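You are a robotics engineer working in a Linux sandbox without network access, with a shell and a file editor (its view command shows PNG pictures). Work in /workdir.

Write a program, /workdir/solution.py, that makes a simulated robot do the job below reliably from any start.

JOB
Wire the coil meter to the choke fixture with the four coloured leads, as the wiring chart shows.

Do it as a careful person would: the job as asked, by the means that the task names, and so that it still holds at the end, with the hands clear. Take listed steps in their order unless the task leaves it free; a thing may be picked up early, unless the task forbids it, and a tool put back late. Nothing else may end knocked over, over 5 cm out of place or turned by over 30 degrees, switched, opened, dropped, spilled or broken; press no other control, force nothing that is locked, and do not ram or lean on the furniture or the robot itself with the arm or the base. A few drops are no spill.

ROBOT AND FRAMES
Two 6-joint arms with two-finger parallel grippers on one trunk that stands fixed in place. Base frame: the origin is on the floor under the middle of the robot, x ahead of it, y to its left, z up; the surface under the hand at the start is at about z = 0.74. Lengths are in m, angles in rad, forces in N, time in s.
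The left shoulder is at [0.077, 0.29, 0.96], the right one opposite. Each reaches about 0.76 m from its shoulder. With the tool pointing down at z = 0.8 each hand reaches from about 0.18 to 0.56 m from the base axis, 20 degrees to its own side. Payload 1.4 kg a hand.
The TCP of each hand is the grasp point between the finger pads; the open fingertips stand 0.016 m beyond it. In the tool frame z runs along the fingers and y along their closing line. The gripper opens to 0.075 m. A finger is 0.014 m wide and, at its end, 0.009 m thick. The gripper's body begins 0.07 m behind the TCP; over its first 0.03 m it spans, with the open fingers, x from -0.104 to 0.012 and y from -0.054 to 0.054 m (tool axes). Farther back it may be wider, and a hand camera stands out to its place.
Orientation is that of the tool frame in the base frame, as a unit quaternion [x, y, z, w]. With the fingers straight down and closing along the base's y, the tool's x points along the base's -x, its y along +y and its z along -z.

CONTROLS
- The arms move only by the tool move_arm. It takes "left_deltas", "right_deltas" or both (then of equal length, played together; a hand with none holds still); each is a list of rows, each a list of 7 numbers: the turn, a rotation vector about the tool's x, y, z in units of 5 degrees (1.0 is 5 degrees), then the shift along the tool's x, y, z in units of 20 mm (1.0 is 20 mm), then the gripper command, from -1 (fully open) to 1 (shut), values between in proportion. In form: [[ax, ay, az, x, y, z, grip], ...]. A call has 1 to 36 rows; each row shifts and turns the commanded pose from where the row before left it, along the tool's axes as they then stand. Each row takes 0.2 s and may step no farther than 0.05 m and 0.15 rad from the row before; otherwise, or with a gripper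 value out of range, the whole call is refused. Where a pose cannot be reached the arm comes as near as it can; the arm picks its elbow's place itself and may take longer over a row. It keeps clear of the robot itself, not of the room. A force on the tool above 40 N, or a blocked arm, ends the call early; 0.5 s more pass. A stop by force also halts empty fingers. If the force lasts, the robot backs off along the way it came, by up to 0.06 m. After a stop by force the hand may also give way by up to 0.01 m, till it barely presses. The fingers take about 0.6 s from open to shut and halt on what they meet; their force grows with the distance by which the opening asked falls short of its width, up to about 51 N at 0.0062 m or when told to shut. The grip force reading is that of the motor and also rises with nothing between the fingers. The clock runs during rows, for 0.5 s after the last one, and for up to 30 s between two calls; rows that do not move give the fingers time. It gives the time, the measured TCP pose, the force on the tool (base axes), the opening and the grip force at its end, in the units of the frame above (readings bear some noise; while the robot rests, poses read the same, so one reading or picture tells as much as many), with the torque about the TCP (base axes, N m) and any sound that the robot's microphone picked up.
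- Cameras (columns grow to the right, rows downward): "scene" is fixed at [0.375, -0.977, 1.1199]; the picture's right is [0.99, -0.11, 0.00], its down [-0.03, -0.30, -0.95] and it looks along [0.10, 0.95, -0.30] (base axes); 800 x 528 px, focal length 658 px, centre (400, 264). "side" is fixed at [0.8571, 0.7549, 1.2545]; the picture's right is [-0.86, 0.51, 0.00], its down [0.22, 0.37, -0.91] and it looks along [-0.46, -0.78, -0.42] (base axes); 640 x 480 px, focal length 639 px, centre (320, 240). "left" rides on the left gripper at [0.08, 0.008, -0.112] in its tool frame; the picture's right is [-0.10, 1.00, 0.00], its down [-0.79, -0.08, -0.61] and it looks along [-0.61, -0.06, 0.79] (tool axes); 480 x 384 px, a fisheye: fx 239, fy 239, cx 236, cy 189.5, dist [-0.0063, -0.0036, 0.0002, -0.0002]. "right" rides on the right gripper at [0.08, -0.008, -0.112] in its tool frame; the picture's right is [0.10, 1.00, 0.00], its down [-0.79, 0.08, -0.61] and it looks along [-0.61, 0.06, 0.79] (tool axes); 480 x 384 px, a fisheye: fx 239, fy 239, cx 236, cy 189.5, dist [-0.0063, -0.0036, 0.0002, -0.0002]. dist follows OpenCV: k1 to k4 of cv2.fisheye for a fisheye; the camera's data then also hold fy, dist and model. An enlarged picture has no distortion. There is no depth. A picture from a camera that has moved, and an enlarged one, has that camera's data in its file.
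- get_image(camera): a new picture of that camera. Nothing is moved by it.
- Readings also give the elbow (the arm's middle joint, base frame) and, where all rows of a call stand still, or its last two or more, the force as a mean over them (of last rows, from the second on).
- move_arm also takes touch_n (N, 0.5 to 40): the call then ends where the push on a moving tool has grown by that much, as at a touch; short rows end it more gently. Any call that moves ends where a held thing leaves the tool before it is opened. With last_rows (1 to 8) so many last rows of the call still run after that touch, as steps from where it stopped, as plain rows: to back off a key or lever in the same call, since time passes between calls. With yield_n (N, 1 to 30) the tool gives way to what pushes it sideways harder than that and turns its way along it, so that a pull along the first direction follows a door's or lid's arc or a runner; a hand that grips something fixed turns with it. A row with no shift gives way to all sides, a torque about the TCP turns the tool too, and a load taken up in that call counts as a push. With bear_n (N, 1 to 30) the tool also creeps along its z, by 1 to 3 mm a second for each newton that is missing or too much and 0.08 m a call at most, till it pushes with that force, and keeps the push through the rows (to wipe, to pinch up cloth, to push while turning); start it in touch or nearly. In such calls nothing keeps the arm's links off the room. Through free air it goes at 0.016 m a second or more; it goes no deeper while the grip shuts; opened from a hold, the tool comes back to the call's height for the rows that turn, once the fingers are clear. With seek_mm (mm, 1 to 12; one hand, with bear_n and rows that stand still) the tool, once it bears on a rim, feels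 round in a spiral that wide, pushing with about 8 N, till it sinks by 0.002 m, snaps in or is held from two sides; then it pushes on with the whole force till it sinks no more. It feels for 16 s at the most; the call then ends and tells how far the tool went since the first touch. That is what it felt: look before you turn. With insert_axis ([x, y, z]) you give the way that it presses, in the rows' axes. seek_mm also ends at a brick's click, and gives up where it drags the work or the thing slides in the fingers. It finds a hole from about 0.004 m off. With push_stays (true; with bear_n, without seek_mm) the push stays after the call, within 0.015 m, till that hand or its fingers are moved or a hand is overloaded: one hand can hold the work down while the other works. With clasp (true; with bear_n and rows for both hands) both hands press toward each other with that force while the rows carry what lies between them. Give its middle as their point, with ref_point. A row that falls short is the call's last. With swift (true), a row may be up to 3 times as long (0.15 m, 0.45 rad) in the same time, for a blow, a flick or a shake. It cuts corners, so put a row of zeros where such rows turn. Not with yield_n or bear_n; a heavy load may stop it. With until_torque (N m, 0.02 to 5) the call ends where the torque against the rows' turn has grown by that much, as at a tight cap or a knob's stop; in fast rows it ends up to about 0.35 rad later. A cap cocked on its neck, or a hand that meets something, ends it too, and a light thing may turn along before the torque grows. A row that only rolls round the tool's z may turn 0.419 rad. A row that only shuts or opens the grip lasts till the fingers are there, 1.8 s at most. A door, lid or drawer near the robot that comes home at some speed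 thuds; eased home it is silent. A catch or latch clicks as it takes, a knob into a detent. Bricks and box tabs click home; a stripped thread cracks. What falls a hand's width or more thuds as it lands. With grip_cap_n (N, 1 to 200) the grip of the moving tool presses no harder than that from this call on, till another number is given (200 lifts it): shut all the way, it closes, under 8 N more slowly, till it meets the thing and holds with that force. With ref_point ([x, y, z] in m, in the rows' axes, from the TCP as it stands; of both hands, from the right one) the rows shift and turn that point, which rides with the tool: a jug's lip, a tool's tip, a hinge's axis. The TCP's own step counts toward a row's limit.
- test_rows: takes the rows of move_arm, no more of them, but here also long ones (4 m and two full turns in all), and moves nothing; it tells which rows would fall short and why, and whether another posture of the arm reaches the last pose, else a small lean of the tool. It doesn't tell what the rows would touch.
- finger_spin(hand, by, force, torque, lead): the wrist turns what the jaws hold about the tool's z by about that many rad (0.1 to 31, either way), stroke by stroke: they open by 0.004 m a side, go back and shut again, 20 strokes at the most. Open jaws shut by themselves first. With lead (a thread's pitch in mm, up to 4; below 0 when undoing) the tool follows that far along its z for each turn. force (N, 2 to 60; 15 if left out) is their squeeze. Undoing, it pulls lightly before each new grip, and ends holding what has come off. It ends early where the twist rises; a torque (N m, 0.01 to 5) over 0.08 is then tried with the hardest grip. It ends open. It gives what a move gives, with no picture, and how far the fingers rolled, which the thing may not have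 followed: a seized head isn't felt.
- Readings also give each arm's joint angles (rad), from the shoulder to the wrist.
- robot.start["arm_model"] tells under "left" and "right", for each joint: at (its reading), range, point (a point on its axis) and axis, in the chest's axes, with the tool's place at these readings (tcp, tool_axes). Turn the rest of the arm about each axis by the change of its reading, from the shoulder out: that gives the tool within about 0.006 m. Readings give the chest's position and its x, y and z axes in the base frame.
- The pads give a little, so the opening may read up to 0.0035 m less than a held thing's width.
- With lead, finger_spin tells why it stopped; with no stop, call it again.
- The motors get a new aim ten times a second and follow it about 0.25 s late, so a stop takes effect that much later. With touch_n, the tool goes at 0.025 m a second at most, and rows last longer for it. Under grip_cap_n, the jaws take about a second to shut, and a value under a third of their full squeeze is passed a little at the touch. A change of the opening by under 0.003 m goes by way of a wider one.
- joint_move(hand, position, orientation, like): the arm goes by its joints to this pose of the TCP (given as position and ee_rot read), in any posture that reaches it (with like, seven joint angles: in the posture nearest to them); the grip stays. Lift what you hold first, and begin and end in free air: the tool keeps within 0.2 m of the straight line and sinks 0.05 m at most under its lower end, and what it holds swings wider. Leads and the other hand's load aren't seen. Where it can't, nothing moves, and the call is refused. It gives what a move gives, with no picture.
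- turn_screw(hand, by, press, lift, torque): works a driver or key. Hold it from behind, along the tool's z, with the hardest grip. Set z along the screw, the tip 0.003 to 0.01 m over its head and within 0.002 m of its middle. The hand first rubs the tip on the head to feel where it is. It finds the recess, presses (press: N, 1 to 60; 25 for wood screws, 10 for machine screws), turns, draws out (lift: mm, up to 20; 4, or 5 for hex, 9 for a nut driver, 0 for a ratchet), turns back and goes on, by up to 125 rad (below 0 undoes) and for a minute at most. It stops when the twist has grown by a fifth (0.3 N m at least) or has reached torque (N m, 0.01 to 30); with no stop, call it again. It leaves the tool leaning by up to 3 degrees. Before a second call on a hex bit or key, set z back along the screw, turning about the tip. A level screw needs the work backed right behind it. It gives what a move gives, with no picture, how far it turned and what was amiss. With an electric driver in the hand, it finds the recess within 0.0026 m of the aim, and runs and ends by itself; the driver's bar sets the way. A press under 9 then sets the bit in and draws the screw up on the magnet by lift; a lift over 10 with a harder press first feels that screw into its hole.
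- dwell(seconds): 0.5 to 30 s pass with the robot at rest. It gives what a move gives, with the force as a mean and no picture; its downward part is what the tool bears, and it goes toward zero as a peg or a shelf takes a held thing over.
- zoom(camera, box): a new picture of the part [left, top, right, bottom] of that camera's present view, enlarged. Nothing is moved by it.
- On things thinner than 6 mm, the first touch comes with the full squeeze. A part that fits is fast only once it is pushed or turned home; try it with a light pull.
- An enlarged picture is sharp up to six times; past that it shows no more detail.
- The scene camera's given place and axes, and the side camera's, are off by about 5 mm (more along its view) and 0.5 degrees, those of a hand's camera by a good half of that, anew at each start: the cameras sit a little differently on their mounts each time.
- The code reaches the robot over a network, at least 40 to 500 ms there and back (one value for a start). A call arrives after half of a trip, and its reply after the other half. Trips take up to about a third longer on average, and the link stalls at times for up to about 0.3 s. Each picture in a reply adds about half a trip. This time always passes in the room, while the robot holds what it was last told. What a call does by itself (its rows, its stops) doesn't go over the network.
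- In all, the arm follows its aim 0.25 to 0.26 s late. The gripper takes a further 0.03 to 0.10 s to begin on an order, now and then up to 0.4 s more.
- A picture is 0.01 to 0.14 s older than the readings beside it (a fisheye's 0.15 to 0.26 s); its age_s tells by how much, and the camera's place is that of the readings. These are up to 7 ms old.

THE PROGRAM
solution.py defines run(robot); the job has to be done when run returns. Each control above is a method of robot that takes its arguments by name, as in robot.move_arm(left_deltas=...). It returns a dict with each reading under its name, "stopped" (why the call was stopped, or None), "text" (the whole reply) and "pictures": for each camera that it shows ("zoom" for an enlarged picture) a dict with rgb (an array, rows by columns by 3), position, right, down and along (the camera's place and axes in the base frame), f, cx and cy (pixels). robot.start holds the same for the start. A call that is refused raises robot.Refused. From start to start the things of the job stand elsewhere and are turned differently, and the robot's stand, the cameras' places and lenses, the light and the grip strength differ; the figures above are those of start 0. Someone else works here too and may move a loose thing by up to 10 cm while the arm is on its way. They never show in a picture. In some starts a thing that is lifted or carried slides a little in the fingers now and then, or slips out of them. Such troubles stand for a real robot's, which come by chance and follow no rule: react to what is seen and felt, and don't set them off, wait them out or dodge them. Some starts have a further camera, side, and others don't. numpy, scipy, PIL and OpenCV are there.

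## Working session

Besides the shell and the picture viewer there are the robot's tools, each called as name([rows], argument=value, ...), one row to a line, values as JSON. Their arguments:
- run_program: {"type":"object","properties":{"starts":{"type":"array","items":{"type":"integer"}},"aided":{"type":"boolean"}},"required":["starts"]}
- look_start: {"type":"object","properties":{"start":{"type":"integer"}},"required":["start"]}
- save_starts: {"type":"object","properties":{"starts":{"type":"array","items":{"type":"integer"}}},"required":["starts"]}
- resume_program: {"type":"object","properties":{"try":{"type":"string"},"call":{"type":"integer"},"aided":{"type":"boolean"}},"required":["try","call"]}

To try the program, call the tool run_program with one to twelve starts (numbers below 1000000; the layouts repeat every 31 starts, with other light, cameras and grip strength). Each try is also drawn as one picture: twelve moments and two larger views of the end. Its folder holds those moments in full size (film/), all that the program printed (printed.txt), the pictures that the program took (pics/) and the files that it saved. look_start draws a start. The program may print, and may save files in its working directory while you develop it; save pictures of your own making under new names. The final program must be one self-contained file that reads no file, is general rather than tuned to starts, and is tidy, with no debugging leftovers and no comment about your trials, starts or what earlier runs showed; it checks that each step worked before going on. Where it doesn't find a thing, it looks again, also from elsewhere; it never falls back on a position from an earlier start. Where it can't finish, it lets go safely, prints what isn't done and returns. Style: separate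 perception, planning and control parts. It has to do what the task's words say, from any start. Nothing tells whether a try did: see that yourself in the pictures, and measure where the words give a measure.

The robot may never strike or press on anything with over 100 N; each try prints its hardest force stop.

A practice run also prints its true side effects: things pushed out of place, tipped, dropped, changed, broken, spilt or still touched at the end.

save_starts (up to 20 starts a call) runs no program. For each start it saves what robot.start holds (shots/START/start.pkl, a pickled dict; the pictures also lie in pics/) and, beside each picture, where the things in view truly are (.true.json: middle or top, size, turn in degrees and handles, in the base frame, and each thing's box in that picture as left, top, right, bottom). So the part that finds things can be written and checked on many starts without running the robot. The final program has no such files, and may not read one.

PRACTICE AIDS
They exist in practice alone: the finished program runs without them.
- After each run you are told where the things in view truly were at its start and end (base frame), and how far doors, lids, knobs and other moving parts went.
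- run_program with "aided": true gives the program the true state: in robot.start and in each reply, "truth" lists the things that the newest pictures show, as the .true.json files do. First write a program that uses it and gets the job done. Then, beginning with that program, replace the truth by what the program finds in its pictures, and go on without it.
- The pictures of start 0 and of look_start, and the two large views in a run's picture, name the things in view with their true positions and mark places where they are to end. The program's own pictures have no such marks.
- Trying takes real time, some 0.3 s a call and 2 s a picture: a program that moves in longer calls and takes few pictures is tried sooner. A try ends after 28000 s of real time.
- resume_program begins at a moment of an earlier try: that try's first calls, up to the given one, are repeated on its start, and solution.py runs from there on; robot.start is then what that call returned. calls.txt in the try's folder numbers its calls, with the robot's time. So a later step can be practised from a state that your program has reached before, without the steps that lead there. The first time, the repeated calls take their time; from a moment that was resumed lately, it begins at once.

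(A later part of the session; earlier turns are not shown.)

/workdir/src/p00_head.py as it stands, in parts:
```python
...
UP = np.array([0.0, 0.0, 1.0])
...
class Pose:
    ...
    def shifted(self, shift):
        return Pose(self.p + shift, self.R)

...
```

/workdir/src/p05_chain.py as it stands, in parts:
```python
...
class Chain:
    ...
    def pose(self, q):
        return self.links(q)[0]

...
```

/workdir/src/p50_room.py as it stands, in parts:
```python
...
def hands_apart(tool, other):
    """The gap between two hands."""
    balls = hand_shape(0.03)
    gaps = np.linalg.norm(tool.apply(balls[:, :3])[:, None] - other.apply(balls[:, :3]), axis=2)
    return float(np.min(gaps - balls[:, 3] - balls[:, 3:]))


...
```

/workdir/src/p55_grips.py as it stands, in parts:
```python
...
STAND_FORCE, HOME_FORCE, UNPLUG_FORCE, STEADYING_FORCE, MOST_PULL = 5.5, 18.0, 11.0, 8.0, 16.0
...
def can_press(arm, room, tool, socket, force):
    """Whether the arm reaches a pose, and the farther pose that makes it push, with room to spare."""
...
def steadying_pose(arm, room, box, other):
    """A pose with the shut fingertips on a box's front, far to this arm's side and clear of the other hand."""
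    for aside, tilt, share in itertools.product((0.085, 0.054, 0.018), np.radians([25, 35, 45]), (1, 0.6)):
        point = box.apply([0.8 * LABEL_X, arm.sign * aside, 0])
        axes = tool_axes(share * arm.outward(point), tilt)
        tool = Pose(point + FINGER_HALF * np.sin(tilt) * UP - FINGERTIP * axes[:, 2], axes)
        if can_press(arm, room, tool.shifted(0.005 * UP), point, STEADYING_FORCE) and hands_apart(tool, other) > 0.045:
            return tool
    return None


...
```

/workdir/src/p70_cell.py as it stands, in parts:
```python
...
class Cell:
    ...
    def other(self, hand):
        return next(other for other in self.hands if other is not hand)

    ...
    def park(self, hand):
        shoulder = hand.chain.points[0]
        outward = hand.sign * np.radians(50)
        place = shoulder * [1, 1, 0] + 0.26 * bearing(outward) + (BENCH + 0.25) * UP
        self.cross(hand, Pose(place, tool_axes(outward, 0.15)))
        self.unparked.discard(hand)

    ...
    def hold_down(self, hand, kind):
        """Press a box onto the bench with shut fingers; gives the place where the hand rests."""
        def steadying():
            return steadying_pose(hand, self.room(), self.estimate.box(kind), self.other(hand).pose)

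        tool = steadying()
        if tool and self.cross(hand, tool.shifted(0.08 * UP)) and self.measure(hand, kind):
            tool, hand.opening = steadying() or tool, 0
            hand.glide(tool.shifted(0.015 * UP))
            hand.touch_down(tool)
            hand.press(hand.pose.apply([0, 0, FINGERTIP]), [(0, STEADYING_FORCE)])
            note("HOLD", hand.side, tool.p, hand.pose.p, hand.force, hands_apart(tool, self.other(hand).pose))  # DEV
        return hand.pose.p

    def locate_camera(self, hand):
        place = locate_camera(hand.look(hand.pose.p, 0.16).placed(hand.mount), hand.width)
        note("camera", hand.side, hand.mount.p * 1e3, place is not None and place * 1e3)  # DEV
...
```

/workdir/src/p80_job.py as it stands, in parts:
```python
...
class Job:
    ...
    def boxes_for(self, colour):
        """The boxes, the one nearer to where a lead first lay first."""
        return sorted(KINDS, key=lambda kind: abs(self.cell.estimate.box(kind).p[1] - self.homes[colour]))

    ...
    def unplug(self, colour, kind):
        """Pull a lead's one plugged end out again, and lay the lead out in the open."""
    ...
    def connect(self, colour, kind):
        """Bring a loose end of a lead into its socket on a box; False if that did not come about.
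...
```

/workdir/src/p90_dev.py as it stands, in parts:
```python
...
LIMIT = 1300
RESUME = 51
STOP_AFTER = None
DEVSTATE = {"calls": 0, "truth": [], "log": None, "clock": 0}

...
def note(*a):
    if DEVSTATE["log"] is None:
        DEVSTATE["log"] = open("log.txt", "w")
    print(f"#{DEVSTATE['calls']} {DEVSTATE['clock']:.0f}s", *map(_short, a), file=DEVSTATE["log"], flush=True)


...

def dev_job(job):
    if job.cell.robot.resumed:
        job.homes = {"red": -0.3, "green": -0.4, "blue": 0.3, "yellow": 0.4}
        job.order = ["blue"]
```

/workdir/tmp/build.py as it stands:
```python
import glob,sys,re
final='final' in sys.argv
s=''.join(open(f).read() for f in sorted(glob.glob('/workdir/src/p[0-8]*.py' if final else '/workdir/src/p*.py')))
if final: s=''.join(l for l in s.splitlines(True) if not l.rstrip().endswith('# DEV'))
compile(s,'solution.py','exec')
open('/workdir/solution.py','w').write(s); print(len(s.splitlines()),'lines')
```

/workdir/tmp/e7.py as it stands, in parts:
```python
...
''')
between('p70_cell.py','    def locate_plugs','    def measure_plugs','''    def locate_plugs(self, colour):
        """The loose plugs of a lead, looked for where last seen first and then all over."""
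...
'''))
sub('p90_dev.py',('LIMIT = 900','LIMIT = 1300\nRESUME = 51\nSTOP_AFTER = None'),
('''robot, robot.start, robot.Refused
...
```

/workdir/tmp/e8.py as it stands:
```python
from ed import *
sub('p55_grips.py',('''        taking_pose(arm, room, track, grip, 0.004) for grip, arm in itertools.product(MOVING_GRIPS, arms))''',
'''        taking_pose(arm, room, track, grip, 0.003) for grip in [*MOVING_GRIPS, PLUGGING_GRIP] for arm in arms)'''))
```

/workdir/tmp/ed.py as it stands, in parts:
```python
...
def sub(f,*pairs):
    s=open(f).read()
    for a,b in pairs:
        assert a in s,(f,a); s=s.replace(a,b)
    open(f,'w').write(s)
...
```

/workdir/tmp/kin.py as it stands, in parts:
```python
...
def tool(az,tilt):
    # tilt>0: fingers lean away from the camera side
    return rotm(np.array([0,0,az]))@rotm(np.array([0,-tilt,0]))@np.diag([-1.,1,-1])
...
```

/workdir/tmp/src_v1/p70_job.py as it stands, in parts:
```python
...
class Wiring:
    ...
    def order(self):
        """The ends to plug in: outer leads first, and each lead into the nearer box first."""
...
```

```bash
cd /workdir; cat tmp/lg.sh; W=200 tmp/lg.sh 028_start51 60 100 "." | cut -c1-220
```

```text
#!/bin/bash
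# lg.sh RUN from to [pattern]
awk -v a=$2 -v b=$3 '{n=substr($1,2)+0} n>=a && n<=b' /workdir/runs/$1/log.txt | grep -E "${4:- (PICK|stand|DONE|watcher|no|home|take|Moved|SNAG|CHECK) }" | sed 's/((\[/[/; s/\.000//g' | cut -c1-${W:-200}
#60 772s play left 21 [0.319 -0.051 0.912] strain 7.1 F (0.600 1.200 -0.200) w 0.075 
#61 772s observe left fixture False 323 [0.6 -0.3 -2.7 2.2 -15.1 0.7] 7.8 [-1.6 1.1 -1.0 1.0 0.1 2.1] [0.390 -0.158 -0.053]
#61 772s CHECK red fixture None [0.285 -0.339 0.747] -52.0 90) ([0.313 -0.374 0.747] -52.0 90))
#61 772s CHECK blue fixture None [0.455 0.252 0.747] -44.0 90) ([0.421 0.184 0.749] -59.0 98))
#61 772s go_to_see right [0.390 -0.158 0.786] [0.308 -0.252 0.908]
#62 777s play left 21 [0.233 0.503 0.987] strain 7.4 F (-0.200 0.600 -0.600) w 0.075 
#63 782s play right 18 [0.311 -0.252 0.911] strain 3.4 F (0.700 -0.300 -0.300) w 0.075 
#64 782s observe right fixture False 325 [1.3 1.4 -1.2 10.4 -4.0 2.6] 3.9 [0.3 0.6 -0.3 -1.9 -0.5 -1.6] [0.389 -0.158 -0.052]
#64 782s CHECK red fixture None [0.285 -0.339 0.747] -52.0 90) ([0.313 -0.374 0.747] -52.0 90))
#64 782s CHECK blue fixture None [0.455 0.252 0.747] -44.0 90) ([0.421 0.184 0.749] -59.0 98))
#64 782s go_to_see left [0.389 -0.158 0.786] [0.281 -0.156 0.923]
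#65 786s play right 18 [0.227 -0.496 0.989] strain 3.1 F (-0.300 -0.200 0.600) w 0.075 
#66 792s play left 24 [0.280 -0.155 0.931] strain 8.6 F (0.900 -2.8 1.100) w 0.075 
#67 792s observe left fixture False 324 [0.0 0.2 -1.1 8.2 -12.9 5.0] 3.9 [-1.6 1.2 -1.1 1.0 0.1 2.1] [0.389 -0.158 -0.052]
#67 792s CHECK red fixture None [0.285 -0.339 0.747] -52.0 90) ([0.313 -0.374 0.747] -52.0 90))
#67 792s CHECK blue fixture None [0.455 0.252 0.747] -44.0 90) ([0.421 0.184 0.749] -59.0 98))
#67 792s go_to_see right [0.389 -0.158 0.786] [0.284 -0.132 0.923]
#68 798s play left 24 [0.229 0.500 0.990] strain 1.771 F (1.100 0.400 -0.100) w 0.075 
#69 801s play right 13 [0.287 -0.135 0.923] strain 4.6 F (0.300 1.600 0.100) w 0.075 
#70 801s observe right fixture False 325 [0.1 -0.7 0.4 5.1 -2.5 0.9] 1.574 [0.2 0.6 -0.3 -1.9 -0.4 -1.5] [0.389 -0.158 -0.052]
#70 801s CHECK red fixture None [0.285 -0.339 0.747] -52.0 90) ([0.313 -0.374 0.747] -52.0 90))
#70 801s CHECK blue fixture None [0.455 0.252 0.747] -44.0 90) ([0.421 0.184 0.749] -59.0 98))
#70 801s go_to_see left [0.389 -0.158 0.786] [0.314 -0.059 0.908]
#71 805s play right 13 [0.230 -0.495 0.988] strain 5.2 F (-0.400 0.800 -0.700) w 0.075 
#72 810s play left 21 [0.313 -0.055 0.910] strain 4.2 F (0 0.700 0.900) w 0.075 
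#73 810s observe left fixture False 324 [0.3 -0.2 -1.5 0.7 -14.1 0.2] 4.0 [-1.5 1.2 -1.0 1.0 0.1 2.0] [0.389 -0.158 -0.054]
#73 810s CHECK red fixture None [0.285 -0.339 0.747] -52.0 90) ([0.313 -0.374 0.747] -52.0 90))
#73 810s CHECK blue fixture None [0.455 0.252 0.747] -44.0 90) ([0.421 0.184 0.749] -59.0 98))
#73 810s standing ((yellow meter) (green meter) (yellow fixture) (green fixture))
#73 810s go_to_see left [0.419 0.182 0.747] [0.416 0.183 0.846]
#74 814s play left 13 [0.419 0.180 0.847] strain 4.7 F (0.300 0.500 0.100) w 0.075 
#75 814s sight blue 1 74 [1.8 -0.2 -2.3 28.3 0.2 0.0] [-1.8 0.5 0.8 -0.0 -0.1 -0.0]
#75 814s sight blue 1 70 [-3.1 1.0 3.4 46.8 -0.6 0.0] [3.1 -1.0 -2.1 0.2 0.6 0.0]
#75 814s sight blue 0.405 30 [-1.2 3.3 -3.1 -109.6 0.1 0.0] [0.026 -0.071 0.486 0.035 -0.056 -0]
#75 814s sight blue 0.514 38 [-2.8 1.5 -5.5 -120.9 0.0 0.0] [0.941 0.233 0.152 0.138 -0.040 -0]
#75 814s sight blue 0.514 38 [1.7 -0.8 3.9 -131.8 -0.2 0.0] [-0.752 -0.220 -0.132 -0.037 0.192 0]
#75 814s noticed blue [0.420 0.191 0.746] 28.3) ([0.451 0.257 0.747] 47.0))
#76 814s sight blue 1 74 [0.6 -0.2 -1.7 30.2 3.4 0.0] [-0.7 0.2 0.3 -0.9 -2.9 -0.0]
#76 814s sight blue 1 70 [-2.1 0.7 3.7 46.0 -3.7 0.0] [2.3 -0.7 -1.8 0.9 2.9 0.0]
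#76 814s END blue meter 2 2
#76 814s DRAW blue [0.448 0.180 0.740]
#76 814s PICK blue left [0.420 0.191 0.746] 29.3 -12   ([0.350 0.433 0.746] 180.0) [0.455 0.252 0.747] -44.0 90) ([0.421 0.184 0.749] -59.0 98))
#77 821s play left 25 [0.416 0.191 0.796] strain 2.4 F (0.300 0.200 1.200) w 0.031 
#78 821s sight blue 1 72 [-2.5 2.3 -1.7 2.1 8.8 0.0] [1.8 -0.1 0.9 -0.2 -6.8 -0.0]
#78 821s take False 1.181 4.0 39.5 2.2 [0.420 0.189 0.745] 8.4 [0.455 0.252 0.747] -44.0 90) ([0.421 0.184 0.749] -59.0 98))
#79 822s play left 4 [0.419 0.188 0.772] strain 1.229 F (0.600 0.300 0.600) w 0.025 
#80 822s sight blue 0.986 71 [-1.6 0.2 -0.9 0.1 6.3 0.0] [1.2 0.0 0.7 0.1 -5.2 -0.0]
#80 822s take False 1.364 0.068 16.7 0.257 [0.420 0.189 0.745] 8.8 [0.455 0.252 0.747] -44.0 90) ([0.421 0.184 0.749] -59.0 98))
#81 824s play left 5 [0.418 0.188 0.756] strain 2.4 F (-0.600 -0.300 3.3) w 0.025 
#82 824s sight blue 1 72 [-2.3 -0.2 -0.5 0.2 4.8 0.0] [1.8 0.0 1.0 0.1 -3.9 0.0]
#82 824s take True 0.509 0.562 0.440 0.610 [0.421 0.189 0.745] 9.2 [0.454 0.251 0.748] -47.0 96) ([0.421 0.184 0.749] -59.0 98))
#83 825s play left 2 [0.417 0.188 0.756] strain 1.994 F (-0.300 0.100 2.0) w 0.011 
#84 829s play right 20 [0.444 0.012 0.908] strain 24.6 F (-1.400 -0.400 0.200) w 0.075 (right hand out of reach, approached as far as the arm can: row 18 (row 18: the arm would meet the other arm; sho
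#85 831s play right 6 [0.444 -0.048 0.934] strain 4.0 F (0.400 1.600 -0.300) w 0.075 
#86 832s play right 5 [0.440 0.005 0.897] strain 17.4 F (-0.700 -1.200 -0.100) w 0.075 (right hand out of reach, approached as far as the arm can: row 4 (row 4: the arm would meet the other arm; short
#87 833s play left 5 [0.417 0.188 0.757] strain 53.6 F (-0.700 0.100 1.800) w 0.011 (left hand out of reach, approached as far as the arm can: row 1 (row 1: the arm would meet the other arm; short by 
#87 833s TUG 2.2 [0.417 0.188 0.757] [-0.7 0.1 1.8] 11.4
#87 833s SNAG 2.2 [0.417 0.188 0.757]
#88 834s play left 6 [0.417 0.188 0.757] strain 0.306 F (-0.500 -0.300 1.500) w 0.011 (left hand out of reach, approached as far as the arm can: row 1 (row 1: the arm would meet the other arm; short b
#89 836s play right 5 [0.442 0.005 0.931] strain 5.9 F (0.500 0.100 -0.600) w 0.075 
#90 837s play left 2 [0.418 0.188 0.757] strain 2.1 F (0.300 -1.300 1.400) w 0.026 
#91 838s play left 4 [0.416 0.188 0.783] strain 4.7 F (0 1 0) w 0.026 
#91 838s go_to_see left [0.474 0.103 0.788] [0.406 0.119 0.927]
#92 843s play right 19 [0.224 -0.494 0.992] strain 6.1 F (1.400 0.300 0.900) w 0.075 
#93 848s play left 24 [0.407 0.120 0.926] strain 1.381 F (-0.700 0.800 -0.700) w 0.026 
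#94 848s observe left meter False 325 [0.1 -0.0 0.2 -1.2 -8.5 0.2] 0.953 [-1.5 1.0 -1.2 0.7 0.2 2.0] [0.477 0.103 -0.107]
#94 848s go_to_see left [0.417 0.188 0.740] [0.414 0.189 0.839]
#95 851s play left 6 [0.415 0.191 0.841] strain 3.3 F (-0.700 0 -0.300) w 0.026 
#96 851s sight blue 1 74 [3.1 -1.0 -4.2 29.9 0.3 0.0] [-3.1 1.3 1.4 -0.1 -0.3 -0.0]
#96 851s sight blue 1 70 [-3.1 1.0 1.7 44.3 -0.4 0.0] [2.5 -0.9 -1.7 0.1 0.4 0.0]
#96 851s sight blue 0.365 27 [-1.8 -1.6 -3.6 -124.4 0.1 0.0] [1.3 0.6 0.1 0.0 -0.1 0.0]
#96 851s sight blue 0.311 23 [-0.8 1.0 -5.1 -130.0 -0.1 0.0] [0.543 0.221 0.299 0.002 0.128 -0]
#96 851s sight blue 0.473 35 [-0.6 1.6 -7.5 48.0 -0.1 0.0] [0.856 -0.423 0.508 -0.098 0.090 -0]
#96 851s sight blue 0.528 38 [-6.2 1.2 8.5 96.2 0.2 0.0] [1.8 -0.3 0.4 0.0 -0.2 0.0]
#96 851s sight blue 0.230 17 [0.4 0.1 1.7 25.9 0.1 0.0] [0.052 -0.048 -0.262 -0.063 -0.056 -0]
#96 851s noticed blue [0.425 0.190 0.746] 29.7) ([0.456 0.256 0.746] 44.4))
#97 851s sight blue 1 74 [2.8 -1.4 -3.9 31.1 0.4 0.0] [-2.7 1.1 1.2 -0.1 -0.2 0.0]
#98 851s sight blue 1 70 [-1.3 0.2 1.0 43.7 -1.9 0.0] [1.0 -0.3 -0.7 0.5 1.5 0.0]
#98 851s END blue meter 2 2
#98 851s DRAW blue [0.448 0.180 0.740]
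#98 851s PICK blue left [0.425 0.190 0.747] 31.0 -12   ([0.350 0.433 0.746] 180.0) [0.456 0.249 0.747] -47.0 90) ([0.422 0.184 0.749] -54.0 100))
#99 857s play left 24 [0.423 0.184 0.800] strain 5.5 F (-2.0 0 4.0) w 0.030 
#100 857s sight blue 1 72 [-0.6 2.3 -2.8 3.7 10.1 0.0] [0.9 0.0 0.5 0.2 -7.3 0.0]
#100 857s take False 0.019 1.523 43.3 0.330 [0.424 0.187 0.747] 4.9 [0.456 0.249 0.747] -47.0 90) ([0.422 0.184 0.749] -54.0 100))
```

```bash
cd /workdir; grep -h "other arm" runs/028_start51/log.txt | cut -c1-400; grep -c "other arm" runs/02[3-6]*/log.txt; grep -h " HOLD " runs/02[3-8]*/log.txt | cut -c1-200
```

```text
#84 829s play right 20 [0.444 0.012 0.908] strain 24.6 F (-1.400 -0.400 0.200) w 0.075 (right hand out of reach, approached as far as the arm can: row 18 (row 18: the arm would meet the other arm; short by 0.006 m and 0.0 rad))
#86 832s play right 5 [0.440 0.005 0.897] strain 17.4 F (-0.700 -1.200 -0.100) w 0.075 (right hand out of reach, approached as far as the arm can: row 4 (row 4: the arm would meet the other arm; short by 0.014 m and 0.0 rad))
#87 833s play left 5 [0.417 0.188 0.757] strain 53.6 F (-0.700 0.100 1.800) w 0.011 (left hand out of reach, approached as far as the arm can: row 1 (row 1: the arm would meet the other arm; short by 0.01 m and 0.017 rad))
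#88 834s play left 6 [0.417 0.188 0.757] strain 0.306 F (-0.500 -0.300 1.500) w 0.011 (left hand out of reach, approached as far as the arm can: row 1 (row 1: the arm would meet the other arm; short by 0.011 m and 0.0 rad))
runs/023_start1/log.txt:0
runs/023_start14/log.txt:0
runs/023_start18/log.txt:0
runs/023_start20/log.txt:0
runs/023_start24/log.txt:55
runs/023_start3/log.txt:0
runs/023_start4/log.txt:0
runs/023_start5/log.txt:0
runs/024_start1/log.txt:0
runs/024_start14/log.txt:0
runs/024_start18/log.txt:0
runs/024_start20/log.txt:0
runs/024_start24/log.txt:0
runs/024_start4/log.txt:0
runs/024_start5/log.txt:0
runs/025_start0/log.txt:0
runs/025_start14/log.txt:0
runs/025_start2/log.txt:0
runs/025_start24/log.txt:0
runs/025_start3/log.txt:0
runs/025_start6/log.txt:0
runs/026_start32/log.txt:0
runs/026_start34/log.txt:0
runs/026_start40/log.txt:0
runs/026_start45/log.txt:0
runs/026_start51/log.txt:0
runs/026_start55/log.txt:0
#40 62s HOLD right [0.423 -0.032 0.804] [0.421 -0.032 0.802] [1.1 0.2 9.4]
#47 86s HOLD left [0.487 -0.017 0.790] [0.487 -0.014 0.789] [-1.1 -0.1 8.8]
#94 180s HOLD right [0.438 0.025 0.804] [0.436 0.023 0.803] [-0.1 0.6 9.2]
#40 75s HOLD right [0.438 -0.027 0.804] [0.438 -0.027 0.802] [0.3 -0.1 8.7]
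#39 70s HOLD left [0.374 -0.070 0.790] [0.372 -0.068 0.789] [-0.4 -0.2 9.2]
#88 164s HOLD right [0.441 -0.019 0.804] [0.439 -0.020 0.803] [-0.2 -0.2 9.2]
#40 70s HOLD left [0.498 0.074 0.790] [0.496 0.074 0.789] [0.5 -0.9 10.2]
#78 140s HOLD left [0.454 0.002 0.790] [0.452 0.003 0.789] [-0.8 -0.3 8.4]
#128 238s HOLD right [0.477 0.120 0.804] [0.477 0.121 0.800] [0.5 0.5 9.6]
#176 327s HOLD left [0.456 -0.002 0.790] [0.456 -0.001 0.789] [0.8 -0.8 6.0]
#43 76s HOLD right [0.486 0.028 0.804] [0.484 0.027 0.802] [-0.3 1.1 9.1]
#41 70s HOLD left [0.489 -0.074 0.790] [0.489 -0.074 0.789] [-0.9 0.6 6.4]
#39 69s HOLD left [0.456 -0.012 0.790] [0.457 -0.010 0.788] [0.0 -0.8 8.4]
#40 63s HOLD right [0.423 -0.032 0.804] [0.422 -0.033 0.802] [-0.5 0.9 7.9] 0.093
#47 86s HOLD left [0.487 -0.017 0.790] [0.488 -0.013 0.789] [-2.2 0.7 8.2] 0.147
#95 182s HOLD right [0.438 0.025 0.804] [0.437 0.025 0.803] [-0.4 0.7 10.1] 0.077
#40 76s HOLD right [0.438 -0.027 0.804] [0.438 -0.028 0.802] [-2.1 -0.5 9.9] 0.111
#39 70s HOLD left [0.374 -0.070 0.790] [0.371 -0.068 0.789] [-0.2 -0.1 10.7] 0.128
#86 160s HOLD right [0.438 -0.016 0.804] [0.438 -0.019 0.803] [0.4 0.2 9.3] 0.098
#108 199s HOLD right [0.441 -0.019 0.804] [0.440 -0.021 0.803] [-0.7 -0.2 7.8] 0.100
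#40 69s HOLD left [0.497 0.075 0.790] [0.495 0.075 0.789] [-1.1 0.5 8.7] 0.167
#89 161s HOLD right [0.474 0.124 0.804] [0.475 0.125 0.800] [0.3 1.6 9.0] 0.096
#138 253s HOLD left [0.503 0.067 0.790] [0.500 0.068 0.789] [0.7 0.0 8.5] 0.101
#40 68s HOLD left [0.489 -0.073 0.790] [0.488 -0.075 0.789] [-0.7 0.1 8.1] 0.166
#39 67s HOLD left [0.456 -0.011 0.790] [0.456 -0.011 0.788] [0.3 -0.2 8.0] 0.105
#47 89s HOLD left [0.487 -0.017 0.790] [0.486 -0.017 0.789] [0.2 0.4 10.5] 0.145
#95 185s HOLD right [0.438 0.025 0.804] [0.437 0.025 0.803] [0.1 -0.6 10.0] 0.077
#199 368s HOLD right [0.444 0.045 0.804] [0.443 0.044 0.802] [-1.2 -1.0 10.3] 0.186
#40 73s HOLD left [0.498 0.075 0.790] [0.496 0.074 0.789] [-0.4 -0.7 9.9] 0.167
#88 164s HOLD right [0.474 0.124 0.804] [0.474 0.124 0.800] [-1.3 -0.8 7.6] 0.096
#43 79s HOLD right [0.487 0.027 0.804] [0.487 0.024 0.802] [-0.6 1.0 9.2] 0.105
#756 1273s HOLD right [0.485 0.026 0.804] [0.490 0.031 0.821] [-2.9 -2.3 10.4] 0.211
#823 1390s HOLD right [0.486 0.026 0.804] [0.487 0.026 0.816] [-1.9 -2.8 9.7] 0.243
#164 282s HOLD right [0.421 -0.030 0.804] [0.418 -0.032 0.801] [0.4 0.3 8.3] 0.092
#198 345s HOLD right [0.422 -0.033 0.804] [0.420 -0.032 0.801] [0.2 -0.9 8.5] 0.114
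#143 284s HOLD right [0.484 0.026 0.804] [0.482 0.024 0.803] [-0.5 -0.2 9.0] 0.105
#128 197s HOLD left [0.407 -0.128 0.790] [0.406 -0.125 0.790] [0.3 0.6 9.0] 0.106
#212 350s HOLD right [0.436 0.025 0.804] [0.442 0.030 0.821] [-2.1 -2.3 11.1] 0.078
#234 386s HOLD right [0.438 0.025 0.804] [0.440 0.025 0.817] [-0.4 -0.8 8.4] 0.076
#348 576s HOLD left [0.491 -0.012 0.790] [0.500 -0.018 0.813] [-1.1 0.5 8.9] 0.147
#239 350s HOLD right [0.433 -0.023 0.804] [0.440 -0.018 0.821] [-1.8 -1.3 11.4] 0.098
#290 430s HOLD right [0.448 0.000 0.803] [0.447 -0.002 0.802] [-0.8 0.0 8.8] 0.048
#440 654s HOLD left [0.369 -0.068 0.790] [0.370 -0.072 0.804] [-0.9 1.5 12.4] 0.137
#127 205s HOLD left [0.495 0.080 0.790] [0.495 0.080 0.787] [-0.8 0.4 7.1] 0.090
#344 566s HOLD right [0.473 0.122 0.804] [0.474 0.124 0.800] [0.4 -0.5 9.6] 0.092
#449 743s HOLD left [0.496 0.069 0.790] [0.495 0.071 0.789] [-0.8 0.3 8.3] 0.254
#118 888s HOLD right [0.443 0.016 0.804] [0.448 0.019 0.819] [-2.2 0.6 10.3] 0.073
```

```bash
cd /workdir; W=200 tmp/lg.sh 028_start51 100 200 " (play|HOLD|TUG|HELPER|PICK|DONE|SNAG) " | cut -c1-170 | head -70; ls runs/028_start51 runs/028_start51/film
```

```text
#101 859s play left 4 [0.423 0.185 0.798] strain 25.2 F (-10.0 -0.800 19.9) w 0.029 
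#102 860s play left 6 [0.425 0.187 0.822] strain 6.5 F (0.500 0.300 -0.600) w 0.030 
#103 866s play left 23 [0.418 0.187 0.846] strain 3.4 F (-0.500 0.400 0.500) w 0.030 
#106 866s PICK blue left [0.456 0.256 0.747] 44.2 12   ([0.350 0.433 0.746] 180.0) [0.456 0.249 0.747] -47.0 90) ([0.422 0.184 0.749] -54.0 100))
#107 872s play left 20 [0.459 0.258 0.799] strain 2.9 F (-0.500 0.800 -0.900) w 0.030 
#109 874s play left 4 [0.457 0.261 0.771] strain 1.401 F (-3.4 0.300 0) w 0.030 
#111 875s play left 5 [0.459 0.260 0.760] strain 7.9 F (-0.100 0.600 5.9) w 0.030 
#113 877s play left 2 [0.459 0.259 0.761] strain 1.394 F (1.200 -0.100 0.500) w 0.011 
#114 881s play right 20 [0.446 0.013 0.889] strain 6.6 F (0.400 1 0.400) w 0.075 
#116 884s play right 6 [0.444 0.018 0.824] strain 5.2 F (-1.200 -0.500 2.2) w 0 
#117 885s play right 5 [0.449 0.020 0.820] strain 19.2 F (-4.0 -2.8 6.9) w 0 
#118 888s play right 9 [0.448 0.019 0.819] strain 46.2 F (-2.2 0.600 10.3) w 0 
#118 888s HOLD right [0.443 0.016 0.804] [0.448 0.019 0.819] [-2.2 0.6 10.3] 0.073
#119 889s play left 4 [0.455 0.241 0.806] strain 2.7 F (-0.500 -0.300 -1.300) w 0.011 
#119 889s TUG 2.7 [0.455 0.241 0.806] [-0.5 -0.3 -1.3] 10.8
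#119 889s HELPER [0.001 -0.102 -0.100] [-1.7 -1.1 9.3]
#120 893s play left 16 [0.451 0.211 0.866] strain 3.8 F (1.100 0.300 -0.900) w 0.011 
#120 893s TUG 3.8 [0.451 0.211 0.866] [1.100 0.300 -0.900] 10.7
#120 893s HELPER [-0.295 -0.200 -0.317] [-1.7 -0.6 9.7]
#121 895s play left 9 [0.449 0.207 0.921] strain 4.7 F (0.200 0.800 0.100) w 0.011 
#121 895s TUG 4.7 [0.449 0.207 0.921] [0.200 0.800 0.100] 10.7
#121 895s HELPER [-0.396 -0.302 -0.415] [-1.5 -1.8 9.4]
#122 897s play left 6 [0.452 0.207 0.981] strain 2.9 F (1.200 -2.3 1.400) w 0.011 
#122 897s TUG 2.9 [0.452 0.207 0.981] [1.2 -2.3 1.4] 10.7
#122 897s HELPER [-0.499 -0.294 -0.520] [-1.9 -2.2 10.5]
#123 899s play left 6 [0.451 0.206 1.041] strain 3.4 F (-1.700 0.500 -0.800) w 0.011 
#123 899s TUG 3.4 [0.451 0.206 1.041] [-1.7 0.5 -0.8] 10.7
#123 899s HELPER [-0.396 -0.601 -0.618] [-1.8 -2.0 10.2]
#124 900s play left 6 [0.453 0.206 1.095] strain 5.4 F (-1 0.200 -0.400) w 0.011 
#124 900s TUG 5.4 [0.453 0.206 1.095] [-1 0.200 -0.400] 10.7
#124 900s HELPER [-0.395 -0.702 -0.718] [-1.5 -0.9 9.6]
#125 902s play left 6 [0.450 0.205 1.163] strain 2.0 F (1.300 -0.600 0.400) w 0.011 
#125 902s TUG 2.0 [0.450 0.205 1.163] [1.3 -0.6 0.4] 10.7
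#125 902s HELPER [-0.494 -0.802 -0.717] [-1.7 -1.7 9.5]
#126 904s play left 5 [0.451 0.205 1.216] strain 3.9 F (-0.400 -0.600 -0.900) w 0.011 
#126 904s TUG 3.9 [0.451 0.205 1.216] [-0.400 -0.600 -0.900] 10.7
#126 904s HELPER [-0.496 -0.899 -0.821] [-2.6 -1.5 9.6]
#127 906s play left 5 [0.449 0.208 1.278] strain 4.4 F (-0.400 0.700 -1) w 0.011 
#127 906s TUG 4.4 [0.449 0.208 1.278] [-0.400 0.700 -1] 10.7
#127 906s HELPER [-0.490 -1.102 -0.944] [-1.4 -0.9 9.9]
#128 907s play left 5 [0.5 0.2 1.3] strain 5.5 F (-0.800 1.200 -1.900) w 0.011 
#128 907s TUG 5.5 [0.5 0.2 1.3] [-0.8 1.2 -1.9] 10.7
#128 907s HELPER [-0.490 -1.102 -0.944] [-1.0 -2.3 10.2]
#129 909s play left 5 [0.4 0.3 1.3] strain 6.2 F (-0.300 -1.100 -0.200) w 0.011 
#129 909s TUG 6.2 [0.4 0.3 1.3] [-0.300 -1.100 -0.200] 10.7
#129 909s HELPER [-0.491 -1.102 -1.044] [-1.6 -1.9 9.8]
#130 910s play left 5 [0.4 0.3 1.3] strain 6.8 F (0.400 0 1.100) w 0.011 
#130 910s TUG 6.8 [0.4 0.3 1.3] [0.400 0 1.100] 10.7
#130 910s HELPER [-0.491 -1.102 -1.044] [-1.8 -1.8 10.8]
#131 912s play left 5 [0.4 0.4 1.3] strain 6.9 F (0.400 -0.300 1.400) w 0.011 
#131 912s TUG 6.9 [0.4 0.4 1.3] [0.4 -0.3 1.4] 10.7
#131 912s HELPER [-0.491 -1.102 -1.044] [-1.9 -1.5 10.3]
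#132 913s play left 5 [0.394 0.363 1.265] strain 5.5 F (0.600 -0.200 1.600) w 0.011 
#132 913s TUG 5.5 [0.394 0.363 1.265] [0.6 -0.2 1.6] 10.7
#132 913s HELPER [-0.491 -1.102 -1.044] [-1.2 -1.2 11.0]
#133 915s play left 4 [0.411 0.367 1.216] strain 6.0 F (-0.800 -0.100 1.300) w 0.011 
#133 915s TUG 6.0 [0.411 0.367 1.216] [-0.8 -0.1 1.3] 10.7
#133 915s HELPER [-0.590 -1.202 -1.042] [-1.5 -2.3 10.7]
#134 916s play left 5 [0.431 0.369 1.162] strain 5.5 F (2.4 -0.100 3.2) w 0.011 
#134 916s TUG 5.5 [0.431 0.369 1.162] [2.4 -0.1 3.2] 10.7
#134 916s HELPER [-0.591 -1.101 -1.043] [-2.3 -1.1 11.2]
#135 918s play left 5 [0.453 0.375 1.108] strain 4.9 F (-0.800 -0.300 0.900) w 0.011 
#135 918s TUG 4.9 [0.453 0.375 1.108] [-0.800 -0.300 0.900] 10.7
#135 918s HELPER [-0.590 -1.202 -1.042] [-1.4 -2.0 9.8]
#136 919s play left 5 [0.478 0.379 1.040] strain 4.5 F (-0.600 -0.400 -1.200) w 0.011 
#136 919s TUG 4.5 [0.478 0.379 1.040] [-0.600 -0.400 -1.200] 10.7
#136 919s HELPER [-0.590 -1.202 -1.042] [-2.8 -2.5 9.9]
#137 921s play left 5 [0.500 0.382 0.987] strain 3.2 F (-1.800 -1 -0.400) w 0.011 
#137 921s TUG 3.2 [0.500 0.382 0.987] [-1.8 -1.0 -0.4] 10.7
#137 921s HELPER [-0.6 -1.3 -1.1] [-1.5 -1.1 10.6]
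runs/028_start51:
calls.txt
film
film.png
log.txt
pics
printed.txt
solution.py
views.pkl

runs/028_start51/film:
00_0s.png
01_41s.png
02_76s.png
03_133s.png
04_196s.png
05_278s.png
06_385s.png
07_535s.png
08_706s.png
09_874s.png
10_1022s.png
11_1135s.png
```

```bash
cd /workdir; cat tmp/ed.py; cat > tmp/e9.py <<'EOF'
from ed import *
sub("p70_cell.py", ("""            note("HOLD", hand.side, tool.p, hand.pose.p, hand.force, hands_apart(tool, self.other(hand).pose))  # DEV
        return hand.pose.p
""", """            note("HOLD", hand.side, tool.p, hand.pose.p, hand.force, hands_apart(tool, self.other(hand).pose))  # DEV
        else:
            self.park(hand)
        return hand.pose.p
"""))
sub("p55_grips.py", ("""        if can_press(arm, room, tool.shifted(0.005 * UP), point, STEADYING_FORCE) and hands_apart(tool, other) > 0.045:
""", """        apart = min(hands_apart(tool.shifted(up * UP), other) for up in (0, 0.08))
        if apart > 0.045 and can_press(arm, room, tool.shifted(0.005 * UP), point, STEADYING_FORCE):
"""))
sub("p90_dev.py", ("""def dev_job(job):
""", """def dev_job(job):
    if FORCE_UNPLUG:
        colour = job.order[0]
        kind = job.boxes_for(colour)[0]
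        if job.connect(colour, kind):
            job.unplug(colour, kind)
"""), ("RESUME = 51\n", "RESUME = 51\nFORCE_UNPLUG = True\n"))
EOF
cd tmp && python e9.py && python build.py && cd .. && python -c "import solution"; cat src/p00_head.py | head -60
```

```text
import os
os.chdir('/workdir/src')
def sub(f,*pairs):
    s=open(f).read()
    for a,b in pairs:
        assert a in s,(f,a); s=s.replace(a,b)
    open(f,'w').write(s)
def between(f,a,b,new):
    s=open(f).read(); i=s.index(a); j=s.index(b,i) if b else len(s); open(f,'w').write(s[:i]+new+s[j:])
2587 lines
"""Wire the coil meter to the choke fixture with four leads, as the wiring chart shows."""
import copy
import functools
import itertools
from collections import namedtuple

import cv2
import numpy as np
from scipy.cluster.hierarchy import fclusterdata
from scipy.sparse.csgraph import dijkstra
from scipy.spatial.distance import cdist
from scipy.spatial.transform import Rotation

cv2.setNumThreads(1)

# ======================================================================
# Geometry
# ======================================================================

UP = np.array([0.0, 0.0, 1.0])


def unit(v):
    return v / (np.linalg.norm(v, axis=-1, keepdims=True) + 1e-12)


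def rotation(vector):
    """Rotation matrix of a rotation vector."""
    return cv2.Rodrigues(np.asarray(vector, float))[0]


def rotation_vector(matrix):
    return Rotation.from_matrix(matrix).as_rotvec()


def nearest_rotation(matrix):
    u, _, vt = np.linalg.svd(np.asarray(matrix, float))
    return u @ vt


def turn_onto(a, b):
    """The smallest rotation that takes the direction a to the direction b."""
    axis = np.cross(a, b)
    return rotation(unit(axis) * np.arctan2(np.linalg.norm(axis), np.dot(a, b)))


def angle_between(a, b):
    return float(np.arccos(np.clip(np.dot(unit(a), unit(b)), -1.0, 1.0)))


def heading(v):
    return float(np.arctan2(v[1], v[0]))


def bearing(angle):
    """The level unit vector with this heading."""
    return np.array([np.cos(angle), np.sin(angle), 0.0])


def wrap(angle):
```

run_program(starts=[41,53,57,59], aided=true)

```text
start 41: the program ran to its end; ended at 978 s after 527 calls; force stops 0; side effects: none; picture: runs/029_start41/film.png
truly, at the start (base frame, m): red lead middle [0.365, -0.378, 0.743]; red plug middle [0.248, -0.278, 0.746], turned -123.0 degrees; red plug middle [0.224, -0.315, 0.746], turned -123.0 degrees; yellow lead middle [0.454, 0.424, 0.743]; yellow plug middle [0.3, 0.439, 0.746], turned -87.0 degrees; yellow plug middle [0.303, 0.395, 0.746], turned -87.0 degrees; blue lead middle [0.403, 0.216, 0.743]; blue plug middle [0.254, 0.234, 0.746], turned -98.0 degrees; blue plug middle [0.248, 0.19, 0.746], turned -98.0 degrees; green lead middle [0.458, -0.527, 0.743]; green plug middle [0.337, -0.432, 0.746], turned -120.0 degrees; green plug middle [0.315, -0.47, 0.746], turned -120.0 degrees; coil meter middle [0.437, 0.065, 0.794], turned -90.0 degrees; choke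 fixture middle [0.488, -0.158, 0.771], turned -95.0 degrees
truly, at the end (base frame, m): red lead middle [0.509, 0.018, 0.844]; red plug middle [0.457, -0.119, 0.786], turned -78.0 degrees; red plug middle [0.403, 0.137, 0.8], turned -41.0 degrees; yellow lead middle [0.512, 0.024, 0.838]; yellow plug middle [0.46, -0.083, 0.786], turned -146.0 degrees; yellow plug middle [0.403, 0.101, 0.8], turned -177.0 degrees; blue lead middle [0.492, -0.053, 0.842]; blue plug middle [0.403, 0.029, 0.8], turned -97.0 degrees; blue plug middle [0.451, -0.191, 0.786], turned -67.0 degrees; green lead middle [0.507, -0.104, 0.829]; green plug middle [0.448, -0.227, 0.786], turned -92.0 degrees; green plug middle [0.403, -0.007, 0.8], turned -58.0 degrees
cpu 94

start 53: the program ran to its end; ended at 1541 s after 875 calls; force stops 0; side effects: none; picture: runs/029_start53/film.png
truly, at the start (base frame, m): red lead middle [0.485, -0.211, 0.743]; red plug middle [0.358, -0.177, 0.746], turned -57.0 degrees; red plug middle [0.382, -0.214, 0.746], turned -57.0 degrees; yellow lead middle [0.447, 0.514, 0.743]; yellow plug middle [0.304, 0.573, 0.746], turned -104.0 degrees; yellow plug middle [0.293, 0.531, 0.746], turned -104.0 degrees; blue lead middle [0.451, 0.373, 0.743]; blue plug middle [0.318, 0.44, 0.746], turned -119.0 degrees; blue plug middle [0.297, 0.402, 0.746], turned -119.0 degrees; green lead middle [0.494, -0.373, 0.743]; green plug middle [0.365, -0.289, 0.746], turned -115.0 degrees; green plug middle [0.346, -0.329, 0.746], turned -115.0 degrees; coil meter middle [0.437, 0.215, 0.794], turned -90.0 degrees; choke fixture middle [0.401, -0.001, 0.771], turned -92.0 degrees; wiring chart middle [0.669, -0.136, 0.873], turned -94.0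 degrees
truly, at the end (base frame, m): red lead middle [0.404, 0.129, 0.828]; red plug middle [0.368, 0.037, 0.786], turned -59.0 degrees; red plug middle [0.403, 0.287, 0.8], turned 27.0 degrees; yellow lead middle [0.458, 0.125, 0.844]; yellow plug middle [0.403, 0.251, 0.8], turned 92.0 degrees; yellow plug middle [0.369, 0.072, 0.786], turned 91.0 degrees; blue lead middle [0.469, 0.066, 0.833]; blue plug middle [0.403, 0.179, 0.8], turned -104.0 degrees; blue plug middle [0.365, -0.036, 0.786], turned 22.0 degrees; green lead middle [0.456, 0.044, 0.803]; green plug middle [0.364, -0.072, 0.786], turned -71.0 degrees; green plug middle [0.403, 0.143, 0.8], turned 54.0 degrees; coil meter middle [0.437, 0.215, 0.794], turned -90.0 degrees
cpu 143

start 57: the program ran to its end; ended at 2380 s after 1301 calls; force stops 0; side effects: cm green lead a on the floor; cm green lead b on the floor; picture: runs/029_start57/film.png
truly, at the start (base frame, m): red lead middle [0.552, -0.426, 0.743]; red plug middle [0.422, -0.333, 0.746], turned -117.0 degrees; red plug middle [0.412, -0.377, 0.746], turned -118.0 degrees; yellow lead middle [0.523, 0.296, 0.743]; yellow plug middle [0.381, 0.357, 0.746], turned -105.0 degrees; yellow plug middle [0.37, 0.315, 0.746], turned -105.0 degrees; blue lead middle [0.625, 0.209, 0.743]; blue plug middle [0.476, 0.251, 0.746], turned -98.0 degrees; blue plug middle [0.47, 0.207, 0.746], turned -97.0 degrees; green lead middle [0.59, -0.509, 0.743]; green plug middle [0.466, -0.453, 0.746], turned -99.0 degrees; green plug middle [0.425, -0.482, 0.746], turned -104.0 degrees; choke fixture middle [0.549, -0.178, 0.771], turned -99.0 degrees; coil meter middle [0.538, 0.065, 0.794], turned -90.0 degrees
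truly, at the end (base frame, m): red lead middle [0.588, 0.003, 0.843]; red plug middle [0.521, -0.137, 0.786], turned -94.0 degrees; red plug middle [0.503, 0.137, 0.8], turned -48.0 degrees; yellow lead middle [0.602, 0.008, 0.847]; yellow plug middle [0.528, -0.101, 0.786], turned -175.0 degrees; yellow plug middle [0.503, 0.101, 0.8], turned -110.0 degrees; blue lead middle [0.561, -0.089, 0.844]; blue plug middle [0.503, 0.029, 0.8], turned -91.0 degrees; blue plug middle [0.51, -0.208, 0.786], turned 81.0 degrees; green lead middle [0.107, -0.638, 0.004]; green plug middle [0.011, -0.509, 0.007], turned 103.0 degrees; green plug middle [0.249, -0.548, 0.007], turned -7.0 degrees
Stopped early: dev limit
Not done: the green lead is not home in socket 5 of the fixture.
Not done: the green lead is not home in socket E of the meter.
cpu 184

start 59: the program ran to its end; ended at 2163 s after 1301 calls; force stops 1, the hardest at 40 N; side effects: none; picture: runs/029_start59/film.png
truly, at the start (base frame, m): red lead middle [0.485, -0.228, 0.743]; red plug middle [0.358, -0.134, 0.746], turned -120.0 degrees; red plug middle [0.348, -0.172, 0.746], turned -122.0 degrees; yellow lead middle [0.567, 0.572, 0.743]; yellow plug middle [0.417, 0.541, 0.746], turned -72.0 degrees; yellow plug middle [0.43, 0.5, 0.746], turned -71.0 degrees; blue lead middle [0.486, 0.345, 0.743]; blue plug middle [0.341, 0.36, 0.746], turned -105.0 degrees; blue plug middle [0.33, 0.318, 0.746], turned -105.0 degrees; green lead middle [0.441, -0.284, 0.743]; green plug middle [0.298, -0.231, 0.746], turned -107.0 degrees; green plug middle [0.286, -0.273, 0.746], turned -104.0 degrees; choke fixture middle [0.504, -0.024, 0.771], turned -96.0 degrees; coil meter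 middle [0.488, 0.215, 0.794], turned -90.0 degrees
truly, at the end (base frame, m): red lead middle [0.538, 0.141, 0.821]; red plug middle [0.456, 0.285, 0.8], turned 164.0 degrees; red plug middle [0.473, 0.015, 0.786], turned 146.0 degrees; yellow lead middle [0.527, 0.214, 0.855]; yellow plug middle [0.455, 0.249, 0.8], turned -91.0 degrees; yellow plug middle [0.477, 0.051, 0.791], turned 26.0 degrees; blue lead middle [0.533, 0.51, 0.745]; blue plug middle [0.446, 0.43, 0.747], turned -149.0 degrees; blue plug middle [0.359, 0.544, 0.747], turned 72.0 degrees; green lead middle [0.527, 0.067, 0.826]; green plug middle [0.462, -0.093, 0.787], turned -61.0 degrees; green plug middle [0.452, 0.141, 0.8], turned -80.0 degrees; coil meter middle [0.488, 0.212, 0.794], turned -91.0 degrees
Stopped early: dev limit
Not done: the yellow lead is not home in socket 1 of the fixture.
Not done: the blue lead is not home in socket D of the meter.
Not done: the blue lead is not home in socket 4 of the fixture.
cpu 197
```

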